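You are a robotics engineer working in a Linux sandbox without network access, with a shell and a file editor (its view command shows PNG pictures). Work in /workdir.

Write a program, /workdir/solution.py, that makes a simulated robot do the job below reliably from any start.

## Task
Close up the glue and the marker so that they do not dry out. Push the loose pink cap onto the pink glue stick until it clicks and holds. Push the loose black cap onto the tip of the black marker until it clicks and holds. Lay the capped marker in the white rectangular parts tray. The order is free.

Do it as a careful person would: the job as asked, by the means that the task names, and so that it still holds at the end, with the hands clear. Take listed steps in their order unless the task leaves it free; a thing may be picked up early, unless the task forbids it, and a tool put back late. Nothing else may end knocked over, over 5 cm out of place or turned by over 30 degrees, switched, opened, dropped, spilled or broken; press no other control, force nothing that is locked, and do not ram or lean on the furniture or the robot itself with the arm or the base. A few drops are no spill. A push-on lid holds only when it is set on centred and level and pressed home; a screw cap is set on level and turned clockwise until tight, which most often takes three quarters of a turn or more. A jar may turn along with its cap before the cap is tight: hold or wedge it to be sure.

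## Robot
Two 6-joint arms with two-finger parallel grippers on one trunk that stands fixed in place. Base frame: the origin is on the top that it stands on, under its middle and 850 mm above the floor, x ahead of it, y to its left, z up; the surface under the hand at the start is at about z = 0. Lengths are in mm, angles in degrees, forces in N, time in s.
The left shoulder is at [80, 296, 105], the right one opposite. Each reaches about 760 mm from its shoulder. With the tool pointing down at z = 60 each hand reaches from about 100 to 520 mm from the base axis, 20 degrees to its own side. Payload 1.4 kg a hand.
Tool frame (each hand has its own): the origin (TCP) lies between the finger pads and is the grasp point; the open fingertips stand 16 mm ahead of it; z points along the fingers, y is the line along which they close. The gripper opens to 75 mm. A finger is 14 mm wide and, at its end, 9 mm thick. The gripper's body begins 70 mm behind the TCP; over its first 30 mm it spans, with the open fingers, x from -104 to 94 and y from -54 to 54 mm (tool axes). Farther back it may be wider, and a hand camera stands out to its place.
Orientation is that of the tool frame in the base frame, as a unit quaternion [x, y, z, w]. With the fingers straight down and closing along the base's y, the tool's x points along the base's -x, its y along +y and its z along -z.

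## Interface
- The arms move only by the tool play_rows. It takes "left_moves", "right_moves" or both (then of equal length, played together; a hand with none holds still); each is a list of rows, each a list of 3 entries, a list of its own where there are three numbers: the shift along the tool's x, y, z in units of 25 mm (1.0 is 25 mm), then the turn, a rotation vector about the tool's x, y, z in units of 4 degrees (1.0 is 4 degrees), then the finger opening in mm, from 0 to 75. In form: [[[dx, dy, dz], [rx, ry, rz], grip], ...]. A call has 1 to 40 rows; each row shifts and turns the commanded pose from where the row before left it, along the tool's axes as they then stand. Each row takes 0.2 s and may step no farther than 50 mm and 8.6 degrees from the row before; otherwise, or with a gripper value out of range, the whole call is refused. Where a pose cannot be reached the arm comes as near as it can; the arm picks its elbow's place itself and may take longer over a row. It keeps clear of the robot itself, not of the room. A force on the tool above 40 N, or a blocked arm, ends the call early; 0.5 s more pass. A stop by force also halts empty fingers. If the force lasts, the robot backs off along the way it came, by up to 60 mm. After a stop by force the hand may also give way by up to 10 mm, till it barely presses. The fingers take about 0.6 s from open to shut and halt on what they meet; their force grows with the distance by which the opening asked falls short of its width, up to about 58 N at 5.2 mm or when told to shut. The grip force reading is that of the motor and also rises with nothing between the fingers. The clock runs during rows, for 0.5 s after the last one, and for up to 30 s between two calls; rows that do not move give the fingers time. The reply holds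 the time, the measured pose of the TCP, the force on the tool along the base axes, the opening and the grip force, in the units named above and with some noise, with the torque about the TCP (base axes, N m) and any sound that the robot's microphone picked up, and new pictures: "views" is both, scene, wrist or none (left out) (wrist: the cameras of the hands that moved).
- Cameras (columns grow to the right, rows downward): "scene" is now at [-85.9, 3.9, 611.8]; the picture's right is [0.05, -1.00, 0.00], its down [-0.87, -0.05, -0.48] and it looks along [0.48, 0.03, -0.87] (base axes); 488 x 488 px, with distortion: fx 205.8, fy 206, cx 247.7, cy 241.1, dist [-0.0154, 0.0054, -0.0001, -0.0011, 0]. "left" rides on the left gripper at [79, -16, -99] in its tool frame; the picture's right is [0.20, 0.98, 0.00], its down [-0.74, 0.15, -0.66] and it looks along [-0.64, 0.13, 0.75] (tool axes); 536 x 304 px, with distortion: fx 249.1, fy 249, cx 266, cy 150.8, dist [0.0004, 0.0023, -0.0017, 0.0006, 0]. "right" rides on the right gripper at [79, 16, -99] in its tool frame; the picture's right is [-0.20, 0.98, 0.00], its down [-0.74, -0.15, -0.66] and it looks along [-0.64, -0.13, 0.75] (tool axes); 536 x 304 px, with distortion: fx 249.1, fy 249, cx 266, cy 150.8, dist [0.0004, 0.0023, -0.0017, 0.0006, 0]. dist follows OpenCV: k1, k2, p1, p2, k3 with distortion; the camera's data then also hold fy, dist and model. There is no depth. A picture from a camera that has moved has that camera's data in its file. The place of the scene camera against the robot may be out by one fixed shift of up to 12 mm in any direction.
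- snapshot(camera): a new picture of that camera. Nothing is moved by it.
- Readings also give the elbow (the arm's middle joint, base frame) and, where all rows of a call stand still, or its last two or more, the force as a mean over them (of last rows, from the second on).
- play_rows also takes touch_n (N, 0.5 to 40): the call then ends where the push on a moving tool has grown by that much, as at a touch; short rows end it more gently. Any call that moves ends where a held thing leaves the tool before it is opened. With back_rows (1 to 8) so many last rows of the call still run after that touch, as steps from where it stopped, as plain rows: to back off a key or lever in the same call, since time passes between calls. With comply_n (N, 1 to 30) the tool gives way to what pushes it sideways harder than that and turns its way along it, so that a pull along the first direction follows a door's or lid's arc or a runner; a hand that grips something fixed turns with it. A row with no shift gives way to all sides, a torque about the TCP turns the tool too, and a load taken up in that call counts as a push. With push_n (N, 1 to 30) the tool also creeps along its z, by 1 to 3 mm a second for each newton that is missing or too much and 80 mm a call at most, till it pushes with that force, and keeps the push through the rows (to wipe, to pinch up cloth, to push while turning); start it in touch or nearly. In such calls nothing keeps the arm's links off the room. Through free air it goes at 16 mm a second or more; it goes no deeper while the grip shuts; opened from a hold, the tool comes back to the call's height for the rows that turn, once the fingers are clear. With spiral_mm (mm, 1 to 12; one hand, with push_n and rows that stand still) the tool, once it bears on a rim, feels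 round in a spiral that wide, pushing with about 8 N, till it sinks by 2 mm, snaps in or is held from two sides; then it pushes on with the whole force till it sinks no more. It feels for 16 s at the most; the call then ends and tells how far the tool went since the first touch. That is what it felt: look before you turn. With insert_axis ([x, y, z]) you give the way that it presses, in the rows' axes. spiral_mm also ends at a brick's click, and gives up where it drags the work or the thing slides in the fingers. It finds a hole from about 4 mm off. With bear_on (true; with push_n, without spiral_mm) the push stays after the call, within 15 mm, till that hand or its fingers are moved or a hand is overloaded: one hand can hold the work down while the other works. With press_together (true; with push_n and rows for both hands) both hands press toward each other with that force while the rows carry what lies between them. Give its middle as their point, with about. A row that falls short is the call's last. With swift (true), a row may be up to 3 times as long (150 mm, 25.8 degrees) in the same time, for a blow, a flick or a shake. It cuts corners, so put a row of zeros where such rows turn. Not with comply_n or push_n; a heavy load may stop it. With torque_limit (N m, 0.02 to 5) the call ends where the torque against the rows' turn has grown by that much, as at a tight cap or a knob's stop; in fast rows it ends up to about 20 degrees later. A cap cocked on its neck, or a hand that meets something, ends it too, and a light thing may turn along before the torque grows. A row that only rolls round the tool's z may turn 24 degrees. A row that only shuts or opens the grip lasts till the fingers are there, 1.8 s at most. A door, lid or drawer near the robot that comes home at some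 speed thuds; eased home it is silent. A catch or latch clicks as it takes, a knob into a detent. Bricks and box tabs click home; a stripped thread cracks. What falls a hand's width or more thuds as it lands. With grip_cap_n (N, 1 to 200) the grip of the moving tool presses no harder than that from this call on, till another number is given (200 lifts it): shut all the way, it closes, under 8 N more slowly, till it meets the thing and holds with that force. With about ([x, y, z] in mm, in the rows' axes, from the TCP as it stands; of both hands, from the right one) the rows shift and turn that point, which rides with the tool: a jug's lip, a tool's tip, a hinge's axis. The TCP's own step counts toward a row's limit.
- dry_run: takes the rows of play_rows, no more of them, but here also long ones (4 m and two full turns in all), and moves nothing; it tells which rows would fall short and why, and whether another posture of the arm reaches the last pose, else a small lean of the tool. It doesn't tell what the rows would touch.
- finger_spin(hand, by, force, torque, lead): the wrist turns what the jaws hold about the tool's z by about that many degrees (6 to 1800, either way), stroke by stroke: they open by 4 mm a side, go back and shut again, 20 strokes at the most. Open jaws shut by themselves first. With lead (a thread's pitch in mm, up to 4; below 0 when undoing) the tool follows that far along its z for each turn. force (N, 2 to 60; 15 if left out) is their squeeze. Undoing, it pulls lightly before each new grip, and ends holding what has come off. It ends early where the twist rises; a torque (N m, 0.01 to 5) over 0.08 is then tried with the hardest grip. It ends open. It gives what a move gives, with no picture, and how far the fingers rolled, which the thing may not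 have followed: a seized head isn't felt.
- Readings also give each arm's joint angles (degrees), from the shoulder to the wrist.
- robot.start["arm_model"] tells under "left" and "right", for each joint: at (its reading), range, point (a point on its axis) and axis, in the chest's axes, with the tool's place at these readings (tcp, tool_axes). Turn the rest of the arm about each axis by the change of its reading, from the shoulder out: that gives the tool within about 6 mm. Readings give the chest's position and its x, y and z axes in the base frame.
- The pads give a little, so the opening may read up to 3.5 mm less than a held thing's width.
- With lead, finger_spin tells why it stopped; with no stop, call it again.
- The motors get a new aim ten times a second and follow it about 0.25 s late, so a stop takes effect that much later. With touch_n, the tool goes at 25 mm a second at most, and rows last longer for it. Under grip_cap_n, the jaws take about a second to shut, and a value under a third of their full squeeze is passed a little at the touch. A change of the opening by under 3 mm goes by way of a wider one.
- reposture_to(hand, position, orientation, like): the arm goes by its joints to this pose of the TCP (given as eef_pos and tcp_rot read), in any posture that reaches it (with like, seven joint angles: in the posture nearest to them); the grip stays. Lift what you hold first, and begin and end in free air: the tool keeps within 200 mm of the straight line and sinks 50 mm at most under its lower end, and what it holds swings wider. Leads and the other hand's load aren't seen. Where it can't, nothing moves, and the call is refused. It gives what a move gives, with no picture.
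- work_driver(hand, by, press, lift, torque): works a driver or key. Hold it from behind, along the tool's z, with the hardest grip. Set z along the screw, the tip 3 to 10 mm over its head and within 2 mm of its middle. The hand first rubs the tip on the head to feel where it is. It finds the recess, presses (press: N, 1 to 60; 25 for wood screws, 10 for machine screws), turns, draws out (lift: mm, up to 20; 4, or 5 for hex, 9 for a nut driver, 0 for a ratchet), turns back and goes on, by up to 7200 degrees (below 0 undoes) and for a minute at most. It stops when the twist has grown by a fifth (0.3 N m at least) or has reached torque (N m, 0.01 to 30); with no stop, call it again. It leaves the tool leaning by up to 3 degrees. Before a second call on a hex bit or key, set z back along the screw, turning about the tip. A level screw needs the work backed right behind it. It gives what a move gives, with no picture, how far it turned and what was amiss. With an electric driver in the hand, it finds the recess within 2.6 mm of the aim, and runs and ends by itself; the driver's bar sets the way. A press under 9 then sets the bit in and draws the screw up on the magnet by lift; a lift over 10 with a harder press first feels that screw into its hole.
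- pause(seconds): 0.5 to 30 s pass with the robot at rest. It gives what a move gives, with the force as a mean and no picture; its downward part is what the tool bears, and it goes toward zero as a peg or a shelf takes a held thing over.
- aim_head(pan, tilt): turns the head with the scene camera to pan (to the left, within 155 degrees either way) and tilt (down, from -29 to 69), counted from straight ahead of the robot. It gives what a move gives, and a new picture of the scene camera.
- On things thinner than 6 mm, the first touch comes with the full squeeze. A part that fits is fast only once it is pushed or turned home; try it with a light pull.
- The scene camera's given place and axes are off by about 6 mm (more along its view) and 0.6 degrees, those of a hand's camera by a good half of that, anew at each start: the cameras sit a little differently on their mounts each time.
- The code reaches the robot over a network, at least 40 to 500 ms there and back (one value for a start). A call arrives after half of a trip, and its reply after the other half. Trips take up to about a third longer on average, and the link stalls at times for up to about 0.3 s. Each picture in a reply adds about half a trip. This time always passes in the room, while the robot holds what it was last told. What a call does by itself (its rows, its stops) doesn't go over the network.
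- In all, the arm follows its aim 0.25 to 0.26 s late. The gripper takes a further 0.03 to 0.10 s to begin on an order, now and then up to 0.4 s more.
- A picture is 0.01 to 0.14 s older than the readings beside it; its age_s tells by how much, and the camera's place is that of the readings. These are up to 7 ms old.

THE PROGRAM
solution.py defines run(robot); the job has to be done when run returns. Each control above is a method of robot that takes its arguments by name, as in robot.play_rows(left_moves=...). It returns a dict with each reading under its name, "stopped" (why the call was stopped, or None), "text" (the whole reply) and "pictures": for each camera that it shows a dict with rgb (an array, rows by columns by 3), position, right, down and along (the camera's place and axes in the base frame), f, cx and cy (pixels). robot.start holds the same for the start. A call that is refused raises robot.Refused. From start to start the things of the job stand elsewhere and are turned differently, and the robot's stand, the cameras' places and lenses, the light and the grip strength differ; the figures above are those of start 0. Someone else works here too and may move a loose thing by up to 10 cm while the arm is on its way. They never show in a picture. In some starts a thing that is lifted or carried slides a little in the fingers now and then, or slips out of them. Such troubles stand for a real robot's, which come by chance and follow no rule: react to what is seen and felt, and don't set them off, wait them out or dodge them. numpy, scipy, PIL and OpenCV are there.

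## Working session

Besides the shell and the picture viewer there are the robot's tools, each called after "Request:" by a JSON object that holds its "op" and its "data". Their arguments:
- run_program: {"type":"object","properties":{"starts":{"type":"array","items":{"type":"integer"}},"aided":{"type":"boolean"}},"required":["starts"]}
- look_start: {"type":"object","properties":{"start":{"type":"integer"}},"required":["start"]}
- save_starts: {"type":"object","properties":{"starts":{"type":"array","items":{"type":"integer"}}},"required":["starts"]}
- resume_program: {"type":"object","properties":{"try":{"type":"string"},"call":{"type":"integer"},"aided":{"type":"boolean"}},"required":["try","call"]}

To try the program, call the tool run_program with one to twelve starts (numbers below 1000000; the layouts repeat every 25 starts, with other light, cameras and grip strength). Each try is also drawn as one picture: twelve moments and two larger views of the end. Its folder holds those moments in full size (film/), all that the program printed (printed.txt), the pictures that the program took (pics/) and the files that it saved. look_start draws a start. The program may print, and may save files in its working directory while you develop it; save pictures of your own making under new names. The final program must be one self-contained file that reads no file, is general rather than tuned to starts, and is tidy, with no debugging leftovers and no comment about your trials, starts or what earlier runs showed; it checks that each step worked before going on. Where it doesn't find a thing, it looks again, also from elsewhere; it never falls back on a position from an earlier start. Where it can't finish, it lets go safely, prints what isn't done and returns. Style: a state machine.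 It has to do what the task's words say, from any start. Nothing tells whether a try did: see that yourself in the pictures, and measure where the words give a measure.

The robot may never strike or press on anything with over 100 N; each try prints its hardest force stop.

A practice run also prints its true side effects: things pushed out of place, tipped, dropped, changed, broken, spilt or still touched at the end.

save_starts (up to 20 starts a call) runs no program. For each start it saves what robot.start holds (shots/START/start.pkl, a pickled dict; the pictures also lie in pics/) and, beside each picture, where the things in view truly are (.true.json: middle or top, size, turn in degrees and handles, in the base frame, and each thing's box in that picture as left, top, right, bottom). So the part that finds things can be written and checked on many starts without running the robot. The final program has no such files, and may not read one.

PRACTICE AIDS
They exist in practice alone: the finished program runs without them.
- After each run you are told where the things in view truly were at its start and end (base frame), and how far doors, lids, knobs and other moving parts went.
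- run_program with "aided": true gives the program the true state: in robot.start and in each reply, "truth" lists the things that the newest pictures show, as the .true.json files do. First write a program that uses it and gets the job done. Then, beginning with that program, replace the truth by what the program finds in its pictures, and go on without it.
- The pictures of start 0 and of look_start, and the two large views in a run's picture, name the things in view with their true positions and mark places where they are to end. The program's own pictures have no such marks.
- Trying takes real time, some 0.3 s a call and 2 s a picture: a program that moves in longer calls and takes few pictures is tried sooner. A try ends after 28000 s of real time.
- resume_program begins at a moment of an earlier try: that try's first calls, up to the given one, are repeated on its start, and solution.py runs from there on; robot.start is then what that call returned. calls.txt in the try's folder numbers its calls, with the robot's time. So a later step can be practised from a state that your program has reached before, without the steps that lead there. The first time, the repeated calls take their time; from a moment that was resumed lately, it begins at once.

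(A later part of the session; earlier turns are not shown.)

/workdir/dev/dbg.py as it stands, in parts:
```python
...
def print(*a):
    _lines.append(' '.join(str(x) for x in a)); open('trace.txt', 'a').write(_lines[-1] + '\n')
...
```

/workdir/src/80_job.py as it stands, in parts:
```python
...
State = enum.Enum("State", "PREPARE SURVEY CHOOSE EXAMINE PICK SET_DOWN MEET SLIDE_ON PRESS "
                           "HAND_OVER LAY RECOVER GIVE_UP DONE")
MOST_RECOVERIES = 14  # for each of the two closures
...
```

Request:
{"op": "run_program", "data": {"starts": [4,9,10,11,12,13,14,15], "aided": true}}

```text
start 4: the program ran to its end; ended at 363 s after 175 calls; force stops 0; side effects: none; picture: runs/023_start4/film.png
truly, at the start (base frame, mm): glue stick middle [159.0, 36.0, 44.0], turned -120.0 degrees; marker middle [290.0, 129.0, 8.0], turned 0.0 degrees; piece tray top [556.0, 65.0, 6.0], turned -156.0 degrees; coffee spoon middle [445.0, 343.0, 93.0], turned -111.0 degrees; marker cap middle [320.0, 191.0, 18.0], turned -90.0 degrees; suction tool middle [525.0, -358.0, 60.0], turned -152.0 degrees; cup lid middle [457.0, 390.0, 120.0], turned -100.0 degrees; lid stopper middle [438.0, 398.0, 132.0], turned to 0.0 degrees (shut 0.0, open 80.0); stepped puzzle piece middle [411.0, -162.0, 3.0], turned -174.0 degrees; cup middle [452.0, 382.0, 76.0], turned -100.0 degrees; cup pallet middle [250.0, -355.0, 25.0], turned -90.0 degrees; lid stopper middle [555.0, 379.0, 132.0], turned to 0.0 degrees (shut 0.0, open 80.0); puzzle tile middle [435.0, -109.0, 3.0], turned -84.0 degrees; glue cap middle [270.0, -140.0, 19.0], turned -90.0 degrees; coffee spoon middle [596.0, 352.0, 93.0], turned -67.0 degrees; cup lid middle [570.0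, 393.0, 120.0], turned -54.0 degrees
truly, at the end (base frame, mm): glue stick middle [160.0, 37.0, 44.0], turned -120.0 degrees; marker middle [566.0, 67.0, 14.0], turned 141.0 degrees; piece tray top [556.0, 66.0, 6.0], turned -155.0 degrees; cup pallet middle [250.0, -355.0, 25.0], turned -90.0 degrees; coffee spoon middle [445.0, 343.0, 93.0], turned -111.0 degrees; lid stopper middle [438.0, 398.0, 132.0], turned to 0.0 degrees (shut 0.0, open 80.0); cup lid middle [457.0, 390.0, 120.0], turned -100.0 degrees; cup middle [452.0, 382.0, 76.0], turned -100.0 degrees; cup lid middle [451.0, 494.0, 120.0], turned 141.0 degrees; stepped puzzle piece middle [411.0, -162.0, 3.0], turned -174.0 degrees; lid stopper middle [460.0, 513.0, 132.0], turned to 0.0 degrees (shut 0.0, open 80.0); cup middle [446.0, 502.0, 76.0], turned 141.0 degrees; glue cap middle [160.0, 37.0, 85.0], turned -3.0 degrees; suction tool middle [525.0, -358.0, 60.0], turned -152.0 degrees; lid stopper middle [555.0, 379.0, 132.0], turned to 0.0 degrees (shut 0.0, open 80.0); cup pallet middle [510.0, 444.0, 26.0], turned -90.0 degrees
truly, parts that move: lid stopper turns from 0 (shut) to 80 (open) degrees: 0 at the start, 0 to 0 on the way, 0 at the end; lid stopper turns from 0 (shut) to 80 (open) degrees: 0 at the start, 0 to 0 on the way, 0 at the end; lid stopper turns from 0 (shut) to 80 (open) degrees: 0 at the start, 0 to 0 on the way, 0 at the end; lid stopper turns from 0 (shut) to 80 (open) degrees: 0 at the start, 0 to 0 on the way, 0 at the end
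end DONE

start 9: the program ran to its end; ended at 959 s after 320 calls; force stops 0; side effects: none; picture: runs/023_start9/film.png
truly, at the start (base frame, mm): glue stick middle [320.0, 62.0, 44.0], turned -97.0 degrees; marker middle [290.0, 179.0, 8.0], turned 0.0 degrees; piece tray top [506.0, 122.0, 4.0], turned 168.0 degrees; coffee spoon middle [445.0, 393.0, 93.0], turned -111.0 degrees; marker cap middle [320.0, 241.0, 18.0], turned -90.0 degrees; suction tool middle [525.0, -308.0, 60.0], turned -152.0 degrees; cup lid middle [457.0, 440.0, 120.0], turned -100.0 degrees; lid stopper middle [438.0, 448.0, 132.0], turned to 0.0 degrees (shut 0.0, open 80.0); cup middle [452.0, 432.0, 76.0], turned -100.0 degrees; cup pallet middle [250.0, -305.0, 25.0], turned -90.0 degrees; lid stopper middle [555.0, 429.0, 132.0], turned to 0.0 degrees (shut 0.0, open 80.0); cup lid middle [570.0, 443.0, 120.0], turned -54.0 degrees; stepped puzzle piece middle [411.0, -112.0, 3.0], turned -174.0 degrees; cup middle [573.0, 434.0, 76.0], turned -54.0 degrees; puzzle tray middle [506.0, 122.0, 6.0], turned 168.0 degrees; cup pallet middle [510.0, 494.0, 26.0], turned -90.0 degrees
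truly, at the end (base frame, mm): glue stick middle [321.0, 65.0, 44.0], turned -97.0 degrees; marker middle [293.0, 537.0, 8.0], turned -45.0 degrees; piece tray top [506.0, 122.0, 4.0], turned 168.0 degrees; glue cap middle [321.0, 65.0, 85.0], turned -22.0 degrees; marker cap middle [166.0, 160.0, 7.0], turned 10.0 degrees; cup pallet middle [250.0, -305.0, 25.0], turned -90.0 degrees; stepped puzzle piece middle [411.0, -112.0, 3.0], turned -174.0 degrees; L-shaped puzzle piece middle [399.0, -14.0, 3.0], turned -172.0 degrees; puzzle tile middle [435.0, -59.0, 3.0], turned -84.0 degrees; coffee spoon middle [445.0, 393.0, 93.0], turned -111.0 degrees; puzzle tray middle [506.0, 122.0, 6.0], turned 168.0 degrees; lid stopper middle [438.0, 448.0, 132.0], turned to 0.0 degrees (shut 0.0, open 80.0); cup lid middle [457.0, 440.0, 120.0], turned -100.0 degrees; suction tool middle [525.0, -308.0, 60.0], turned -152.0 degrees; cup middle [452.0, 432.0, 76.0], turned -100.0 degrees; puzzle bar middle [588.0, -96.0, 3.0], turned -176.0 degrees
truly, parts that move: lid stopper turns from 0 (shut) to 80 (open) degrees: 0 at the start, 0 to 0 on the way, 0 at the end; lid stopper turns from 0 (shut) to 80 (open) degrees: 0 at the start, 0 to 0 on the way, 0 at the end; lid stopper turns from 0 (shut) to 80 (open) degrees: 0 at the start, 0 to 0 on the way, 0 at the end; lid stopper turns from 0 (shut) to 80 (open) degrees: 0 at the start, 0 to 0 on the way, 0 at the end
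hand): the held thin | RECOVER: the black cap is not in the right hand | SURVEY: a move ended early (stopped in row 11 (left hand): the held th | RECOVER: the marker is not in the left hand | CHOOSE: the marker is nowhere to be seen | CHOOSE: the marker is nowhere to be seen | CHOOSE: the marker is nowhere to be seen | CHOOSE: the marker is nowhere to be seen | CHOOSE: the marker is nowhere to be seen | CHOOSE: the marker is nowhere to be seen | CHOOSE: the marker is nowhere to be seen | CHOOSE: the marker is nowhere to be seen | CHOOSE: the marker is nowhere to be seen | Not done: the black cap is not on the marker. | Not done: the capped marker was not seen to lie in the tray. | end FAILED

start 10: the program ran to its end; ended at 1667 s after 698 calls; force stops 0; side effects: none; picture: runs/023_start10/film.png
truly, at the start (base frame, mm): glue stick middle [162.0, -138.0, 44.0], turned 10.0 degrees; marker middle [290.0, 129.0, 8.0], turned 0.0 degrees; piece tray top [572.0, 100.0, 6.0], turned 20.0 degrees; coffee spoon middle [445.0, 343.0, 93.0], turned -111.0 degrees; lid stopper middle [438.0, 398.0, 132.0], turned to 0.0 degrees (shut 0.0, open 80.0); cup lid middle [457.0, 390.0, 120.0], turned -100.0 degrees; cup middle [452.0, 382.0, 76.0], turned -100.0 degrees; suction tool middle [525.0, -358.0, 60.0], turned -152.0 degrees; lid stopper middle [555.0, 379.0, 132.0], turned to 0.0 degrees (shut 0.0, open 80.0); marker cap middle [320.0, 191.0, 18.0], turned -90.0 degrees; stepped puzzle piece middle [411.0, -162.0, 3.0], turned -174.0 degrees; cup pallet middle [250.0, -355.0, 25.0], turned -90.0 degrees; cup lid middle [570.0, 393.0, 120.0], turned -54.0 degrees; cup middle [573.0, 384.0, 76.0], turned -54.0 degrees; cup lid middle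 [451.0, 494.0, 120.0], turned 141.0 degrees; coffee spoon middle [596.0, 352.0, 93.0], turned -67.0 degrees
truly, at the end (base frame, mm): glue stick middle [162.0, -138.0, 44.0], turned 10.0 degrees; glue cap middle [181.0, 66.0, 12.0], turned -130.0 degrees; L-shaped puzzle piece middle [399.0, -64.0, 3.0], turned -172.0 degrees; lid stopper middle [438.0, 398.0, 132.0], turned to 0.0 degrees (shut 0.0, open 80.0); puzzle tile middle [435.0, -109.0, 3.0], turned -84.0 degrees; coffee spoon middle [445.0, 343.0, 93.0], turned -111.0 degrees; cup lid middle [457.0, 390.0, 120.0], turned -100.0 degrees; stepped puzzle piece middle [411.0, -162.0, 3.0], turned -174.0 degrees; cup middle [452.0, 382.0, 76.0], turned -100.0 degrees; cup lid middle [451.0, 494.0, 120.0], turned 141.0 degrees; cup middle [446.0, 502.0, 76.0], turned 141.0 degrees; puzzle tray middle [576.0, 99.0, 9.0], turned 21.0 degrees; puzzle bar middle [579.0, -38.0, 3.0], turned -178.0 degrees; lid stopper middle [555.0, 379.0, 132.0], turned to 0.0 degrees (shut 0.0, open 80.0); cup pallet middle [510.0, 444.0, 26.0], turned -90.0 degrees; cup lid middle [570.0, 393.0, 120.0], turned -54.0 degrees
truly, parts that move: lid stopper turns from 0 (shut) to 80 (open) degrees: 0 at the start, 0 to 0 on the way, 0 at the end; lid stopper turns from 0 (shut) to 80 (open) degrees: 0 at the start, 0 to 0 on the way, 0 at the end; lid stopper turns from 0 (shut) to 80 (open) degrees: 0 at the start, 0 to 0 on the way, 0 at the end; lid stopper turns from 0 (shut) to 80 (open) degrees: 0 at the start, 0 to 0 on the way, 0 at the end
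PICK: the marker is not where it was expected | PRESS: the black cap does not hold | PICK: the pink cap is not in the right hand | SET_DOWN: a move ended early (stopped in row 1 (right hand): the held  | RECOVER: the pink cap is not in the right hand | PICK: the pink cap is not in the right hand | Not done: the pink cap is not on the glue stick. | end FAILED

start 11: the program ran to its end; ended at 338 s after 175 calls; force stops 0; side effects: none; picture: runs/023_start11/film.png
truly, at the start (base frame, mm): glue stick middle [157.0, -8.0, 44.0], turned 27.0 degrees; marker middle [290.0, 79.0, 8.0], turned 0.0 degrees; piece tray top [557.0, 88.0, 6.0], turned 28.0 degrees; coffee spoon middle [445.0, 293.0, 93.0], turned -111.0 degrees; lid stopper middle [438.0, 348.0, 132.0], turned to 0.0 degrees (shut 0.0, open 80.0); cup lid middle [457.0, 340.0, 120.0], turned -100.0 degrees; cup middle [452.0, 332.0, 76.0], turned -100.0 degrees; stepped puzzle piece middle [411.0, -212.0, 3.0], turned -174.0 degrees; cup lid middle [451.0, 444.0, 120.0], turned 141.0 degrees; lid stopper middle [555.0, 329.0, 132.0], turned to 0.0 degrees (shut 0.0, open 80.0); cup middle [446.0, 452.0, 76.0], turned 141.0 degrees; lid stopper middle [460.0, 463.0, 132.0], turned to 0.0 degrees (shut 0.0, open 80.0); cup lid middle [570.0, 343.0, 120.0], turned -54.0 degrees; suction tool middle [525.0, -408.0, 60.0], turned -152.0 degrees; coffee spoon middle [416.0, 477.0, 93.0], turned 128.0 degrees; cup pallet middle [510.0, 394.0, 26.0], turned -90.0 degrees
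truly, at the end (base frame, mm): glue stick middle [160.0, -5.0, 44.0], turned 27.0 degrees; marker middle [563.0, 95.0, 15.0], turned 155.0 degrees; piece tray top [561.0, 87.0, 6.0], turned 28.0 degrees; cup pallet middle [250.0, -405.0, 25.0], turned -90.0 degrees; lid stopper middle [438.0, 348.0, 132.0], turned to 0.0 degrees (shut 0.0, open 80.0); coffee spoon middle [445.0, 293.0, 93.0], turned -111.0 degrees; cup lid middle [457.0, 340.0, 120.0], turned -100.0 degrees; cup middle [452.0, 332.0, 76.0], turned -100.0 degrees; cup lid middle [451.0, 444.0, 120.0], turned 141.0 degrees; stepped puzzle piece middle [411.0, -212.0, 3.0], turned -174.0 degrees; lid stopper middle [460.0, 463.0, 132.0], turned to 0.0 degrees (shut 0.0, open 80.0); cup middle [446.0, 452.0, 76.0], turned 141.0 degrees; puzzle tile middle [435.0, -159.0, 3.0], turned -84.0 degrees; L-shaped puzzle piece middle [399.0, -114.0, 3.0], turned -172.0 degrees; suction tool middle [525.0, -408.0, 60.0], turned -152.0 degrees; glue cap middle [160.0, -5.0, 85.0], turned -12.0 degrees
truly, parts that move: lid stopper turns from 0 (shut) to 80 (open) degrees: 0 at the start, 0 to 0 on the way, 0 at the end; lid stopper turns from 0 (shut) to 80 (open) degrees: 0 at the start, 0 to 0 on the way, 0 at the end; lid stopper turns from 0 (shut) to 80 (open) degrees: 0 at the start, 0 to 0 on the way, 0 at the end; lid stopper turns from 0 (shut) to 80 (open) degrees: 0 at the start, 0 to 0 on the way, 0 at the end
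end DONE

start 12: the program ran to its end; ended at 352 s after 153 calls; force stops 0; side effects: none; picture: runs/023_start12/film.png
truly, at the start (base frame, mm): glue stick middle [315.0, -115.0, 44.0], turned 44.0 degrees; marker middle [290.0, 129.0, 8.0], turned 0.0 degrees; piece tray top [506.0, 93.0, 4.0], turned 123.0 degrees; coffee spoon middle [445.0, 343.0, 93.0], turned -111.0 degrees; marker cap middle [320.0, 191.0, 18.0], turned -90.0 degrees; suction tool middle [525.0, -358.0, 60.0], turned -152.0 degrees; cup lid middle [457.0, 390.0, 120.0], turned -100.0 degrees; lid stopper middle [438.0, 398.0, 132.0], turned to 0.0 degrees (shut 0.0, open 80.0); stepped puzzle piece middle [411.0, -162.0, 3.0], turned -174.0 degrees; cup middle [452.0, 382.0, 76.0], turned -100.0 degrees; cup pallet middle [250.0, -355.0, 25.0], turned -90.0 degrees; puzzle tray middle [506.0, 93.0, 6.0], turned 123.0 degrees; lid stopper middle [555.0, 379.0, 132.0], turned to 0.0 degrees (shut 0.0, open 80.0); puzzle tile middle [435.0, -109.0, 3.0], turned -84.0 degrees; glue cap middle [270.0, -140.0, 19.0], turned -90.0 degrees; coffee spoon middle [596.0, 352.0, 93.0], turned -67.0 degrees
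truly, at the end (base frame, mm): glue stick middle [318.0, -114.0, 44.0], turned 44.0 degrees; marker middle [513.0, 82.0, 12.0], turned 5.0 degrees; piece tray top [507.0, 93.0, 4.0], turned 123.0 degrees; cup pallet middle [250.0, -355.0, 25.0], turned -90.0 degrees; lid stopper middle [438.0, 398.0, 132.0], turned to 0.0 degrees (shut 0.0, open 80.0); coffee spoon middle [445.0, 343.0, 93.0], turned -111.0 degrees; cup lid middle [457.0, 390.0, 120.0], turned -100.0 degrees; glue cap middle [318.0, -114.0, 85.0], turned -38.0 degrees; cup middle [452.0, 382.0, 76.0], turned -100.0 degrees; cup lid middle [451.0, 494.0, 120.0], turned 141.0 degrees; lid stopper middle [460.0, 513.0, 132.0], turned to 0.0 degrees (shut 0.0, open 80.0); stepped puzzle piece middle [411.0, -162.0, 3.0], turned -174.0 degrees; suction tool middle [525.0, -358.0, 60.0], turned -152.0 degrees; lid stopper middle [555.0, 379.0, 132.0], turned to 0.0 degrees (shut 0.0, open 80.0); cup pallet middle [510.0, 444.0, 26.0], turned -90.0 degrees; puzzle tile middle [435.0, -109.0, 3.0], turned -84.0 degrees
truly, parts that move: lid stopper turns from 0 (shut) to 80 (open) degrees: 0 at the start, 0 to 0 on the way, 0 at the end; lid stopper turns from 0 (shut) to 80 (open) degrees: 0 at the start, 0 to 0 on the way, 0 at the end; lid stopper turns from 0 (shut) to 80 (open) degrees: 0 at the start, 0 to 0 on the way, 0 at the end; lid stopper turns from 0 (shut) to 80 (open) degrees: 0 at the start, 0 to 0 on the way, 0 at the end
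end DONE

start 13: the program ran to its end; ended at 397 s after 220 calls; force stops 0; side effects: none; picture: runs/023_start13/film.png
truly, at the start (base frame, mm): glue stick middle [283.0, -2.0, 44.0], turned -64.0 degrees; marker middle [290.0, 129.0, 8.0], turned 0.0 degrees; piece tray top [567.0, 112.0, 6.0], turned -13.0 degrees; coffee spoon middle [445.0, 343.0, 93.0], turned -111.0 degrees; marker cap middle [320.0, 191.0, 18.0], turned -90.0 degrees; suction tool middle [525.0, -358.0, 60.0], turned -152.0 degrees; cup lid middle [457.0, 390.0, 120.0], turned -100.0 degrees; lid stopper middle [438.0, 398.0, 132.0], turned to 0.0 degrees (shut 0.0, open 80.0); stepped puzzle piece middle [411.0, -162.0, 3.0], turned -174.0 degrees; cup middle [452.0, 382.0, 76.0], turned -100.0 degrees; cup pallet middle [250.0, -355.0, 25.0], turned -90.0 degrees; lid stopper middle [555.0, 379.0, 132.0], turned to 0.0 degrees (shut 0.0, open 80.0); glue cap middle [270.0, -140.0, 19.0], turned -90.0 degrees; puzzle tile middle [435.0, -109.0, 3.0], turned -84.0 degrees; puzzle tray middle [567.0, 112.0, 8.0], turned -13.0 degrees; coffee spoon middle [596.0, 352.0, 93.0], turned -67.0 degrees
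truly, at the end (base frame, mm): glue stick middle [284.0, -1.0, 44.0], turned -64.0 degrees; marker middle [574.0, 116.0, 14.0], turned 108.0 degrees; piece tray top [568.0, 115.0, 6.0], turned -13.0 degrees; cup pallet middle [250.0, -355.0, 25.0], turned -90.0 degrees; coffee spoon middle [445.0, 343.0, 93.0], turned -111.0 degrees; lid stopper middle [438.0, 398.0, 132.0], turned to 0.0 degrees (shut 0.0, open 80.0); cup lid middle [457.0, 390.0, 120.0], turned -100.0 degrees; cup middle [452.0, 382.0, 76.0], turned -100.0 degrees; cup lid middle [451.0, 494.0, 120.0], turned 141.0 degrees; lid stopper middle [460.0, 513.0, 132.0], turned to 0.0 degrees (shut 0.0, open 80.0); cup middle [446.0, 502.0, 76.0], turned 141.0 degrees; stepped puzzle piece middle [411.0, -162.0, 3.0], turned -174.0 degrees; suction tool middle [525.0, -358.0, 60.0], turned -152.0 degrees; lid stopper middle [555.0, 379.0, 132.0], turned to 0.0 degrees (shut 0.0, open 80.0); cup pallet middle [510.0, 444.0, 26.0], turned -90.0 degrees; glue cap middle [284.0, -1.0, 85.0], turned -9.0 degrees
truly, parts that move: lid stopper turns from 0 (shut) to 80 (open) degrees: 0 at the start, 0 to 0 on the way, 0 at the end; lid stopper turns from 0 (shut) to 80 (open) degrees: 0 at the start, 0 to 0 on the way, 0 at the end; lid stopper turns from 0 (shut) to 80 (open) degrees: 0 at the start, 0 to 0 on the way, 0 at the end; lid stopper turns from 0 (shut) to 80 (open) degrees: 0 at the start, 0 to 0 on the way, 0 at the end
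end DONE

start 14: the program ran to its end; ended at 333 s after 181 calls; force stops 0; side effects: none; picture: runs/023_start14/film.png
truly, at the start (base frame, mm): glue stick middle [217.0, -98.0, 44.0], turned 171.0 degrees; marker middle [290.0, 79.0, 8.0], turned 0.0 degrees; piece tray top [570.0, 72.0, 6.0], turned -49.0 degrees; coffee spoon middle [445.0, 293.0, 93.0], turned -111.0 degrees; lid stopper middle [438.0, 348.0, 132.0], turned to 0.0 degrees (shut 0.0, open 80.0); cup lid middle [457.0, 340.0, 120.0], turned -100.0 degrees; cup middle [452.0, 332.0, 76.0], turned -100.0 degrees; stepped puzzle piece middle [411.0, -212.0, 3.0], turned -174.0 degrees; lid stopper middle [555.0, 329.0, 132.0], turned to 0.0 degrees (shut 0.0, open 80.0); cup lid middle [451.0, 444.0, 120.0], turned 141.0 degrees; cup middle [446.0, 452.0, 76.0], turned 141.0 degrees; cup lid middle [570.0, 343.0, 120.0], turned -54.0 degrees; lid stopper middle [460.0, 463.0, 132.0], turned to 0.0 degrees (shut 0.0, open 80.0); suction tool middle [525.0, -408.0, 60.0], turned -152.0 degrees; coffee spoon middle [416.0, 477.0, 93.0], turned 128.0 degrees; cup pallet middle [510.0, 394.0, 26.0], turned -90.0 degrees
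truly, at the end (base frame, mm): glue stick middle [218.0, -97.0, 44.0], turned 171.0 degrees; marker middle [572.0, 64.0, 14.0], turned 9.0 degrees; piece tray top [571.0, 71.0, 6.0], turned -49.0 degrees; cup pallet middle [250.0, -405.0, 25.0], turned -90.0 degrees; lid stopper middle [438.0, 348.0, 132.0], turned to 0.0 degrees (shut 0.0, open 80.0); coffee spoon middle [445.0, 293.0, 93.0], turned -111.0 degrees; cup lid middle [457.0, 340.0, 120.0], turned -100.0 degrees; glue cap middle [218.0, -97.0, 85.0], turned -48.0 degrees; cup middle [452.0, 332.0, 76.0], turned -100.0 degrees; cup lid middle [451.0, 444.0, 120.0], turned 141.0 degrees; lid stopper middle [460.0, 463.0, 132.0], turned to 0.0 degrees (shut 0.0, open 80.0); cup middle [446.0, 452.0, 76.0], turned 141.0 degrees; stepped puzzle piece middle [411.0, -212.0, 3.0], turned -174.0 degrees; puzzle tile middle [435.0, -159.0, 3.0], turned -84.0 degrees; suction tool middle [525.0, -408.0, 60.0], turned -152.0 degrees; L-shaped puzzle piece middle [399.0, -114.0, 3.0], turned -172.0 degrees
truly, parts that move: lid stopper turns from 0 (shut) to 80 (open) degrees: 0 at the start, 0 to 0 on the way, 0 at the end; lid stopper turns from 0 (shut) to 80 (open) degrees: 0 at the start, 0 to 0 on the way, 0 at the end; lid stopper turns from 0 (shut) to 80 (open) degrees: 0 at the start, 0 to 0 on the way, 0 at the end; lid stopper turns from 0 (shut) to 80 (open) degrees: 0 at the start, 0 to 0 on the way, 0 at the end
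end DONE

start 15: the program ran to its end; ended at 297 s after 167 calls; force stops 0; side effects: none; picture: runs/023_start15/film.png
truly, at the start (base frame, mm): glue stick middle [348.0, -103.0, 44.0], turned -15.0 degrees; marker middle [290.0, 129.0, 8.0], turned 0.0 degrees; piece tray top [517.0, 140.0, 4.0], turned 30.0 degrees; coffee spoon middle [445.0, 343.0, 93.0], turned -111.0 degrees; marker cap middle [320.0, 191.0, 18.0], turned -90.0 degrees; suction tool middle [525.0, -358.0, 60.0], turned -152.0 degrees; cup lid middle [457.0, 390.0, 120.0], turned -100.0 degrees; lid stopper middle [438.0, 398.0, 132.0], turned to 0.0 degrees (shut 0.0, open 80.0); stepped puzzle piece middle [411.0, -162.0, 3.0], turned -174.0 degrees; cup middle [452.0, 382.0, 76.0], turned -100.0 degrees; cup pallet middle [250.0, -355.0, 25.0], turned -90.0 degrees; puzzle tray middle [517.0, 140.0, 6.0], turned 30.0 degrees; lid stopper middle [555.0, 379.0, 132.0], turned to 0.0 degrees (shut 0.0, open 80.0); puzzle tile middle [435.0, -109.0, 3.0], turned -84.0 degrees; glue cap middle [270.0, -140.0, 19.0], turned -90.0 degrees; coffee spoon middle [596.0, 352.0, 93.0], turned -67.0 degrees
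truly, at the end (base frame, mm): glue stick middle [349.0, -105.0, 44.0], turned -16.0 degrees; marker middle [525.0, 139.0, 12.0], turned 92.0 degrees; piece tray top [517.0, 139.0, 4.0], turned 31.0 degrees; cup pallet middle [250.0, -355.0, 25.0], turned -90.0 degrees; lid stopper middle [438.0, 398.0, 132.0], turned to 0.0 degrees (shut 0.0, open 80.0); coffee spoon middle [445.0, 343.0, 93.0], turned -111.0 degrees; cup lid middle [457.0, 390.0, 120.0], turned -100.0 degrees; cup middle [452.0, 382.0, 76.0], turned -100.0 degrees; glue cap middle [349.0, -105.0, 85.0], turned -39.0 degrees; cup lid middle [451.0, 494.0, 120.0], turned 141.0 degrees; lid stopper middle [460.0, 513.0, 132.0], turned to 0.0 degrees (shut 0.0, open 80.0); stepped puzzle piece middle [411.0, -162.0, 3.0], turned -174.0 degrees; suction tool middle [525.0, -358.0, 60.0], turned -152.0 degrees; lid stopper middle [555.0, 379.0, 132.0], turned to 0.0 degrees (shut 0.0, open 80.0); cup pallet middle [510.0, 444.0, 26.0], turned -90.0 degrees; cup lid middle [570.0, 393.0, 120.0], turned -54.0 degrees
truly, parts that move: lid stopper turns from 0 (shut) to 80 (open) degrees: 0 at the start, 0 to 0 on the way, 0 at the end; lid stopper turns from 0 (shut) to 80 (open) degrees: 0 at the start, 0 to 0 on the way, 0 at the end; lid stopper turns from 0 (shut) to 80 (open) degrees: 0 at the start, 0 to 0 on the way, 0 at the end; lid stopper turns from 0 (shut) to 80 (open) degrees: 0 at the start, 0 to 0 on the way, 0 at the end
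end DONE
```

```bash
cd /workdir/dev; cat > tr.py <<'EOF'
# compact trace: python tr.py RUN START [from-fit to-fit] [v]
import sys,re,glob
L=open(glob.glob(f'/workdir/runs/{sys.argv[1]}_start{sys.argv[2]}/trace.txt')[0]).read().splitlines()
verbose='v' in sys.argv; A=[x for x in sys.argv if x!='v']
a,b=(int(A[3]),int(A[4])) if len(A)>3 else (-1,9999)
n=-1;o='';last=''
for l in L:
    l=l.strip()
    m=re.match(r'fit (\d+) \[(.*?)\] (\S+) (.*?) [lr]\[',l)
    if m:
        n=int(m[1]); l='#%s %s'%(m[1],re.sub(r'0\.(\d\d)',r'\1',m[4]))
        if not verbose: last=l; continue
    if not a<=n<=b: continue
    if l.startswith(('creep','lower')):
        if verbose: o+=' '+l[0]+l[6:].replace(' ','/')
        continue
    if l.startswith(('before','mount')) or (not verbose and l.startswith(('mouth','press','pull'))): continue
    if l.startswith(('press','pull')): l=re.sub(r'array|\s+|\[\[.*','',l)
    l=re.sub(r'\s+',' ',l).replace('mouth ','M').replace('found ','').replace('[0. 0. 1.]','').replace('array','')
    l=l.replace(', [0.0, 0.0, 1.0]','').replace('.0,',',').replace('.0]',']').replace("'",'').replace(', ',',').replace('stopped in row','row').replace('(the readings are from after the stop)','')
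    if l.startswith('scene') and not verbose: l=re.sub(r'\(tray.*?\]\),?','',l)
    if l.isupper() and not l.startswith('M['):
        if last: o+=' '+last; last=''
        if l in('CHOOSE','SURVEY','HAND_OVER'): o+=' '+l[:2]; continue
        o+='\n'+l
    else: o+=' | '+l[:200 if l.startswith(('scene','left','right')) else 100]
print(o)
EOF
python tr.py 023 9 | cut -c1-700 | head -40
```

```text
PREPARE SU | scene [(black cap,1.01,[314,245,18]),(pink cap,1,[263,-91,18]),(glue stick,0.88,[309,63,44]),(marker,0.78,[279,181,8],[0,1,0])] CH | plan [(0.88,marker,left),(0.86,black cap,right)]
PICK | PICK: the marker is not where it was expected #6 l0:14/23
RECOVER SU | scene [(black cap,1.11,[312,245,18]),(pink cap,1.11,[263,-91,18]),(glue stick,0.98,[309,63,44]),(marker,0.82,[254,252,8],[-0.2,1,0])] CH
EXAMINE | hollow 16 35 1.02 #16 l0:97/58 CH | plan [(0.63,marker,left),(0.97,black cap,right)]
PICK #20 l0:86/110 CH | plan [(0.97,black cap,right)]
PICK #25 r0:1.00/34 CH
MEET | plan 0.91 [([285.,11.,100.]),([178.,16.,142.])] [38,97] #28 l1:84/107 r0:1.00/33 r1:84/70 l0:1.00/26
SLIDE_ON #34 l1:92/67 r0:1.00/32 r1:89/39 l0:89/24
PRESS | ! 258.0 None [heard: snap] | ! 260.1 None [heard: pop] | PRESS: the black cap does not hold #35 l1:89/70 r0:1.00/34 r1:95/40 l0:97/29
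RECOVER SU | scene [(pink cap,1.11,[263,-91,18]),(glue stick,0.99,[309,63,44])] CH
MEET | plan 0.89 [([220.,76.,91.]),([146.,27.,167.])] [38,98] | ! 319.9 None [heard: thud] | ! 320.9 row 1 (right hand): the held thing left the tool; the commanded pose is now the measured one | MEET: a move ended early (row 1 (right hand): the held thing left the tool; the commanded pose is no #37 l1:73/94 r0:1.00/33 r1:00/0 l0:00/0
RECOVER | RECOVER: the black cap is not in the right hand
RECOVER SU | scene [(pink cap,1.1,[263,-91,18]),(glue stick,0.98,[309,63,44])] | scene [(pink cap,1.1,[263,-91,18]),(glue stick,0.98,[309,63,44])] | scene [(pink cap,1.1,[263,-91,18]),(glue stick,0.98,[309,63,44])] | ! 358.9 row 11 (left hand): the held thing left the tool; the commanded pose is now the measured one | SURVEY: a move ended early (row 11 (left hand): the held thing left the tool; the commanded pose is 
RECOVER | RECOVER: the marker is not in the left hand
RECOVER SU | scene [(pink cap,1.1,[263,-91,18]),(glue stick,0.99,[309,63,44])] | scene [(pink cap,1.1,[263,-91,18]),(glue stick,0.99,[309,63,44])] | scene [(pink cap,1.1,[263,-91,18]),(glue stick,0.99,[309,63,44])] | left [(tray,1.13,[492,123,6]),(pink cap,1.1,[263,-91,18]),(glue stick,0.99,[309,63,44])] | right [(tray,1.13,[492,123,6]),(pink cap,1.1,[263,-91,18]),(glue stick,0.99,[309,63,44]),(black cap,0.69,[157,132,8],[-0.2,1,0])] CH | CHOOSE: the marker is nowhere to be seen
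RECOVER SU | scene [(pink cap,1.11,[263,-91,18]),(glue stick,0.99,[309,63,44])] | scene [(pink cap,1.11,[263,-91,18]),(glue stick,0.99,[309,63,44])] | scene [(pink cap,1.11,[263,-91,18]),(glue stick,0.99,[309,63,44])] | left [(tray,1.13,[492,123,6]),(pink cap,1.11,[263,-91,18]),(glue stick,0.99,[309,63,44])] | right [(tray,1.13,[492,123,6]),(pink cap,1.11,[263,-91,18]),(glue stick,0.99,[309,63,44]),(black cap,0.71,[159,132,8],[-0.2,1,0])] CH | CHOOSE: the marker is nowhere to be seen
RECOVER SU | scene [(pink cap,1.11,[263,-91,18]),(glue stick,0.99,[309,63,44])] | scene [(pink cap,1.11,[263,-91,18]),(glue stick,0.99,[309,63,44])] | scene [(pink cap,1.11,[263,-91,18]),(glue stick,0.99,[309,63,44])] | left [(tray,1.13,[492,123,6]),(pink cap,1.11,[263,-91,18]),(glue stick,0.99,[309,63,44])] | right [(tray,1.13,[492,123,6]),(pink cap,1.11,[263,-91,18]),(glue stick,0.99,[309,63,44]),(black cap,0.65,[158,132,8],[-0.1,-1,-0])] CH | CHOOSE: the marker is nowhere to be seen
RECOVER SU | scene [(pink cap,1.11,[263,-91,18]),(glue stick,0.99,[309,63,44])] | scene [(pink cap,1.11,[263,-91,18]),(glue stick,0.99,[309,63,44])] | scene [(pink cap,1.11,[263,-91,18]),(glue stick,0.99,[309,63,44])] | left [(tray,1.13,[492,123,6]),(pink cap,1.11,[263,-91,18]),(glue stick,0.99,[309,63,44])] | right [(tray,1.13,[492,123,6]),(pink cap,1.11,[263,-91,18]),(glue stick,0.99,[309,63,44]),(black cap,0.67,[157,132,8],[-0.2,1,0])] CH | CHOOSE: the marker is nowhere to be seen
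RECOVER SU | scene [(pink cap,1.11,[263,-91,18]),(glue stick,0.99,[309,63,44])] | scene [(pink cap,1.11,[263,-91,18]),(glue stick,0.99,[309,63,44])] | scene [(pink cap,1.11,[263,-91,18]),(glue stick,0.99,[309,63,44])] | left [(tray,1.13,[492,123,6]),(pink cap,1.11,[263,-91,18]),(glue stick,0.99,[309,63,44])] | right [(tray,1.13,[492,123,6]),(pink cap,1.11,[263,-91,18]),(glue stick,0.99,[309,63,44]),(black cap,0.73,[157,132,8],[-0.2,1,0])] CH | CHOOSE: the marker is nowhere to be seen
RECOVER SU | scene [(pink cap,1.11,[263,-91,18]),(glue stick,0.99,[309,63,44])] | scene [(pink cap,1.11,[263,-91,18]),(glue stick,0.99,[309,63,44])] | scene [(pink cap,1.11,[263,-91,18]),(glue stick,0.99,[309,63,44])] | left [(tray,1.13,[492,123,6]),(pink cap,1.11,[263,-91,18]),(glue stick,0.99,[309,63,44])] | right [(tray,1.13,[492,123,6]),(pink cap,1.11,[263,-91,18]),(glue stick,0.99,[309,63,44]),(black cap,0.72,[157,132,8],[0,-1,0])] CH | CHOOSE: the marker is nowhere to be seen
RECOVER SU | scene [(pink cap,1.11,[263,-91,18]),(glue stick,0.99,[309,63,44])] | scene [(pink cap,1.11,[263,-91,18]),(glue stick,0.99,[309,63,44])] | scene [(pink cap,1.11,[263,-91,18]),(glue stick,0.99,[309,63,44])] | left [(tray,1.13,[492,123,6]),(pink cap,1.11,[263,-91,18]),(glue stick,0.99,[309,63,44])] | right [(tray,1.13,[492,123,6]),(pink cap,1.11,[263,-91,18]),(glue stick,0.99,[309,63,44]),(black cap,0.7,[157,132,8],[0.3,-1,0])] CH | CHOOSE: the marker is nowhere to be seen
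RECOVER SU | scene [(pink cap,1.11,[263,-91,18]),(glue stick,0.99,[309,63,44])] | scene [(pink cap,1.11,[263,-91,18]),(glue stick,0.99,[309,63,44])] | scene [(pink cap,1.11,[263,-91,18]),(glue stick,0.99,[309,63,44])] | left [(tray,1.13,[492,123,6]),(pink cap,1.11,[263,-91,18]),(glue stick,0.99,[309,63,44])] | right [(tray,1.13,[492,123,6]),(pink cap,1.11,[263,-91,18]),(glue stick,0.99,[309,63,44]),(black cap,0.71,[157,132,8],[-0.2,1,0])] CH | CHOOSE: the marker is nowhere to be seen
RECOVER SU | scene [(pink cap,1.1,[263,-91,18]),(glue stick,0.99,[309,63,44])] | scene [(pink cap,1.1,[263,-91,18]),(glue stick,0.99,[309,63,44])] | scene [(pink cap,1.1,[263,-91,18]),(glue stick,0.99,[309,63,44])] | left [(tray,1.13,[492,123,6]),(pink cap,1.1,[263,-91,18]),(glue stick,0.99,[309,63,44])] | right [(tray,1.13,[492,123,6]),(pink cap,1.1,[263,-91,18]),(glue stick,0.99,[309,63,44]),(black cap,0.59,[158,132,8],[-0.1,-1,-0])] CH | CHOOSE: the marker is nowhere to be seen
GIVE_UP | Not done: the black cap is not on the marker. | Not done: the capped marker was not seen to lie in the tray. SU | scene [(pink cap,1.12,[263,-91,18]),(glue stick,0.99,[309,63,44])] | scene [(pink cap,1.12,[263,-91,18]),(glue stick,0.99,[309,63,44])] | scene [(pink cap,1.12,[263,-91,18]),(glue stick,0.99,[309,63,44])] | left [(tray,1.13,[492,123,6]),(pink cap,1.12,[263,-91,18]),(glue stick,0.99,[309,63,44])] | right [(tray,1.13,[492,123,6]),(pink cap,1.12,[263,-91,18]),(glue stick,0.99,[309,63,44]),(black cap,0.71,[159,132,8],[0.1,-1,0])] CH
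EXAMINE | hollow 47 37 0.9 #47 r0:1.00/76 CH | plan [(1,pink cap,right)]
PICK #53 r0:1.00/45 CH
MEET | plan 1.0 [([216.,104.,143.]),([307.,60.,162.])] [30] #55 r0:93/42 l1:82/150 r1:65/50 l0:93/40
SLIDE_ON #60 r0:98/43 l1:83/111 r1:93/86 l0:90/36
PRESS | ! 905.8 None [heard: snap] #61 r0:1.00/44 l1:93/116 r1:96/100 l0:92/35 HA CH
RECOVER SU | scene [(capped glue stick,0.91,[316,67,52])] | scene [(capped glue stick,0.91,[316,67,52])] | scene [(capped glue stick,0.91,[316,67,52])] | left [(tray,1.13,[492,123,6]),(capped glue stick,0.91,[316,67,52])] | right [(tray,1.13,[492,123,6]),(capped glue stick,0.91,[316,67,52]),(black cap,0.72,[159,132,8],[-0.2,1,0]),(marker,0.41,[264,472,8],[-0.7,-0.8,-0])] CH | end FAILED
```

```bash
cd /workdir/dev; python tr.py 023 10 | cut -c1-520
```

```text
PREPARE SU | scene [(pink cap,0.97,[269,-130,18]),(black cap,0.9,[322,197,18]),(glue stick,0.71,[160,-127,44]),(marker,0.69,[288,135,8],[-0,1,0])] CH | plan [(0.93,marker,left),(1,black cap,right)]
PICK | PICK: the marker is not where it was expected #6 l0:08/7
RECOVER SU | scene [(pink cap,1.06,[269,-130,18]),(black cap,1.02,[322,197,18]),(glue stick,0.82,[160,-127,44]),(marker,0.48,[181,63,8],[-0.8,-0.6,-0])] | scene [(pink cap,1.06,[269,-130,18]),(black cap,1.02,[322,197,18]),(glue stick,0.82,[160,-127,44]),(marker,0.6,[211,84,8],[0.8,0.6,0])] CH
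EXAMINE | hollow 16 35 0.74 #16 l0:95/57 CH | plan [(0.83,marker,left),(1,black cap,right)]
PICK #20 l0:77/101 CH | plan [(1,black cap,right)]
PICK #26 r0:1.00/30 CH
MEET | plan 0.95 [([360.,-62.,89.]),([252.,-80.,127.])] [30,87] #39 l1:90/119 r0:1.00/30 r1:90/79 l0:1.00/22
SLIDE_ON #46 l1:94/74 r0:83/25 r1:89/75 l0:61/11
PRESS | PRESS: the black cap does not hold #47 l1:92/110 r0:97/29 r1:93/78 l0:79/19
RECOVER SU | scene [(pink cap,1.07,[269,-130,18]),(glue stick,0.72,[158,-127,44])] CH
MEET | plan 0.59 [([247.,59.,91.]),([268.,-29.,159.])] [43,99] #51 l1:88/117 r0:77/23 r1:91/78 l0:1.00/20
SLIDE_ON #56 l1:93/70 r0:68/23 r1:97/78 l0:79/27
PRESS | ! 350.4 None [heard: snap] #57 l1:95/74 r0:84/26 r1:96/82 l0:79/26 HA CH
LAY | plan 0.94 [546. 99. 29.] | spare -0.7 #65 l0:96/184 l1:96/221 CH
EXAMINE | hollow 75 37 0.94 #75 r0:1.00/76 CH | plan [(0.97,pink cap,right)]
PICK | PICK: the pink cap is not in the right hand #78 r0:78/59
RECOVER SU | scene [(pink cap,0.88,[223,-105,18]),(glue stick,0.78,[158,-127,44]),(capped marker,0.74,[557,115,8],[-0.7,-0.7,-0]),] CH
EXAMINE | hollow 88 37 1.28 | hollow 90 0.0 -0.66 #90 r0:97/36 CH | plan [(-0.27,pink cap,right)] | plan [(-0.33,pink cap,left)] | anyhow 0.47 pink cap right
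PICK #95 r0:97/38
SET_DOWN | plan 0.65 [226. 1. 22.]
RECOVER SU | scene [(pink cap,1,[230,-2,18]),(glue stick,0.85,[160,-127,44]),(capped marker,0.75,[557,115,8],[-0.7,-0.7,-0]),] CH
EXAMINE | hollow 105 37 1.2 | hollow 107 0.0 0.9 #107 l0:1.00/76 CH | plan [(0.8,pink cap,right)]
PICK #111 r0:1.00/52 CH
MEET | plan -0.91 [([ 135.,-139.,104.]),([ 160.,-136.,159.])] [66] | anyhow -0.0 glue stick left
SET_DOWN | plan 0.75 [243. 70. 21.]
RECOVER SU | scene [(pink cap,0.96,[253,68,18]),(glue stick,0.85,[160,-127,44]),(capped marker,0.75,[557,115,8],[-0.7,-0.7,-0]),] CH
EXAMINE | hollow 121 37 1.17 | hollow 123 0.0 0.89 #123 l0:1.00/76 CH | plan [(0.8,pink cap,right)]
PICK #128 r0:1.00/53 CH
MEET | plan -1.17 [([ 127.,-144.,79.]),([ 159.,-140.,160.])] [67] | anyhow -0.0 glue stick left
SET_DOWN | plan 0.77 [294. 13. 25.] | ! 766.7 row 1 (right hand): the held thing left the tool; the commanded pose is now the measured one | SET_DOWN: a move ended early (row 1 (right hand): the held thing left the tool; the commanded pose i
RECOVER | RECOVER: the pink cap is not in the right hand
RECOVER SU | scene [(glue stick,0.86,[160,-127,44]),(pink cap,0.82,[272,9,18]),(capped marker,0.75,[557,115,8],[-0.7,-0.7,-0]),] CH
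EXAMINE | hollow 138 37 1.22 | hollow 140 0.0 0.86 #140 r0:1.00/76 CH | plan [(0.8,pink cap,right)]
PICK #145 r0:1.00/53 CH
MEET | plan -0.86 [([ 130.,-115.,67.]),([ 152.,-131.,159.])] [66] | anyhow -0.08 glue stick left
SET_DOWN | plan 0.77 [266. 21. 21.]
RECOVER SU | scene [(pink cap,0.97,[275,17,18]),(glue stick,0.86,[160,-127,44]),(capped marker,0.75,[557,115,8],[-0.7,-0.7,-0]),] CH
EXAMINE | hollow 155 37 1.21 | hollow 157 0.0 0.88 #157 r0:1.00/76 CH | plan [(0.8,pink cap,right)]
PICK #161 r0:1.00/53 CH
MEET | plan -0.85 [([152.,-93.,64.]),([ 153.,-131.,160.])] [66] | anyhow -0.02 glue stick left
SET_DOWN | plan 0.78 [278. 38. 19.]
RECOVER SU | scene [(pink cap,0.93,[289,36,18]),(glue stick,0.84,[160,-127,44]),(capped marker,0.75,[557,115,8],[-0.7,-0.7,-0]),] CH
EXAMINE | hollow 171 37 1.18 | hollow 173 0.0 0.86 #173 r0:1.00/76 CH | plan [(0.8,pink cap,right)]
PICK #177 r0:1.00/53 CH
MEET | plan -1.08 [([149.,-95.,88.]),([ 153.,-132.,159.])] [68]
SET_DOWN | plan 0.79 [291. 37. 20.]
RECOVER SU | scene [(pink cap,0.92,[297,29,18]),(glue stick,0.85,[160,-127,44]),(capped marker,0.75,[557,115,8],[-0.7,-0.7,-0]),] CH
EXAMINE | hollow 187 37 1.21 | hollow 189 0.0 0.86 #189 l0:1.00/76 CH | plan [(0.8,pink cap,right)]
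PICK #194 r0:96/49 CH
MEET | plan -1.47 [([ 146.,-135.,124.]),([ 158.,-137.,159.])] [69]
SET_DOWN | plan 0.79 [291. 41. 22.]
RECOVER SU | scene [(glue stick,0.85,[160,-127,44]),(pink cap,0.8,[292,46,18]),(capped marker,0.75,[557,115,8],[-0.7,-0.7,-0]),] CH
EXAMINE | hollow 204 37 1.18 | hollow 206 0.0 0.87 #206 r0:1.00/76 CH | plan [(0.8,pink cap,right)]
PICK #211 r0:1.00/55 CH
MEET | plan -0.86 [([ 136.,-104.,79.]),([ 153.,-131.,160.])] [66] | anyhow -0.03 glue stick left
SET_DOWN | plan 0.78 [265. 49. 20.]
RECOVER SU | scene [(pink cap,0.93,[276,46,18]),(glue stick,0.84,[160,-127,44]),(capped marker,0.74,[557,115,8],[-0.7,-0.7,-0]),] CH
EXAMINE | hollow 221 37 1.21 | hollow 223 0.0 0.85 #223 l0:1.00/76 CH | plan [(0.8,pink cap,right)]
PICK #227 r0:98/51 CH
MEET | plan -1.27 [([ 152.,-102.,110.]),([ 158.,-136.,160.])] [69]
SET_DOWN | plan 0.78 [289. 14. 21.]
RECOVER SU | scene [(glue stick,0.84,[160,-127,44]),(capped marker,0.75,[557,115,8],[-0.7,-0.7,-0]),(pink cap,0.75,[280,23,12],[-0.5,0.9,0]),] CH
EXAMINE | hollow 237 37 1.13 | hollow 239 0.0 0.85 #239 r0:1.00/76 CH | plan [(0.8,pink cap,right)]
PICK #245 r0:87/47 CH
MEET | plan -1.0 [([ 145.,-104.,105.]),([ 159.,-136.,159.])] [67] | anyhow -0.03 glue stick left
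SET_DOWN | plan 0.78 [272. 38. 21.]
RECOVER SU | scene [(pink cap,0.96,[281,32,18]),(glue stick,0.85,[160,-127,44]),(capped marker,0.75,[557,115,8],[-0.7,-0.7,-0]),] CH
EXAMINE | hollow 255 37 1.21 | hollow 257 0.0 0.86 #257 l0:1.00/76 CH | plan [(0.8,pink cap,right)]
PICK | PICK: the pink cap is not in the right hand #260 r0:95/72
GIVE_UP | Not done: the pink cap is not on the glue stick. | ! 1666.7 row 2 (right hand): the held thing left the tool; the commanded pose is now the measured on SU | scene [(pink cap,0.83,[189,71,18]),(glue stick,0.8,[158,-127,44]),(capped marker,0.7,[557,115,8],[-0.7,-0.7,-0])] CH | end FAILED
```

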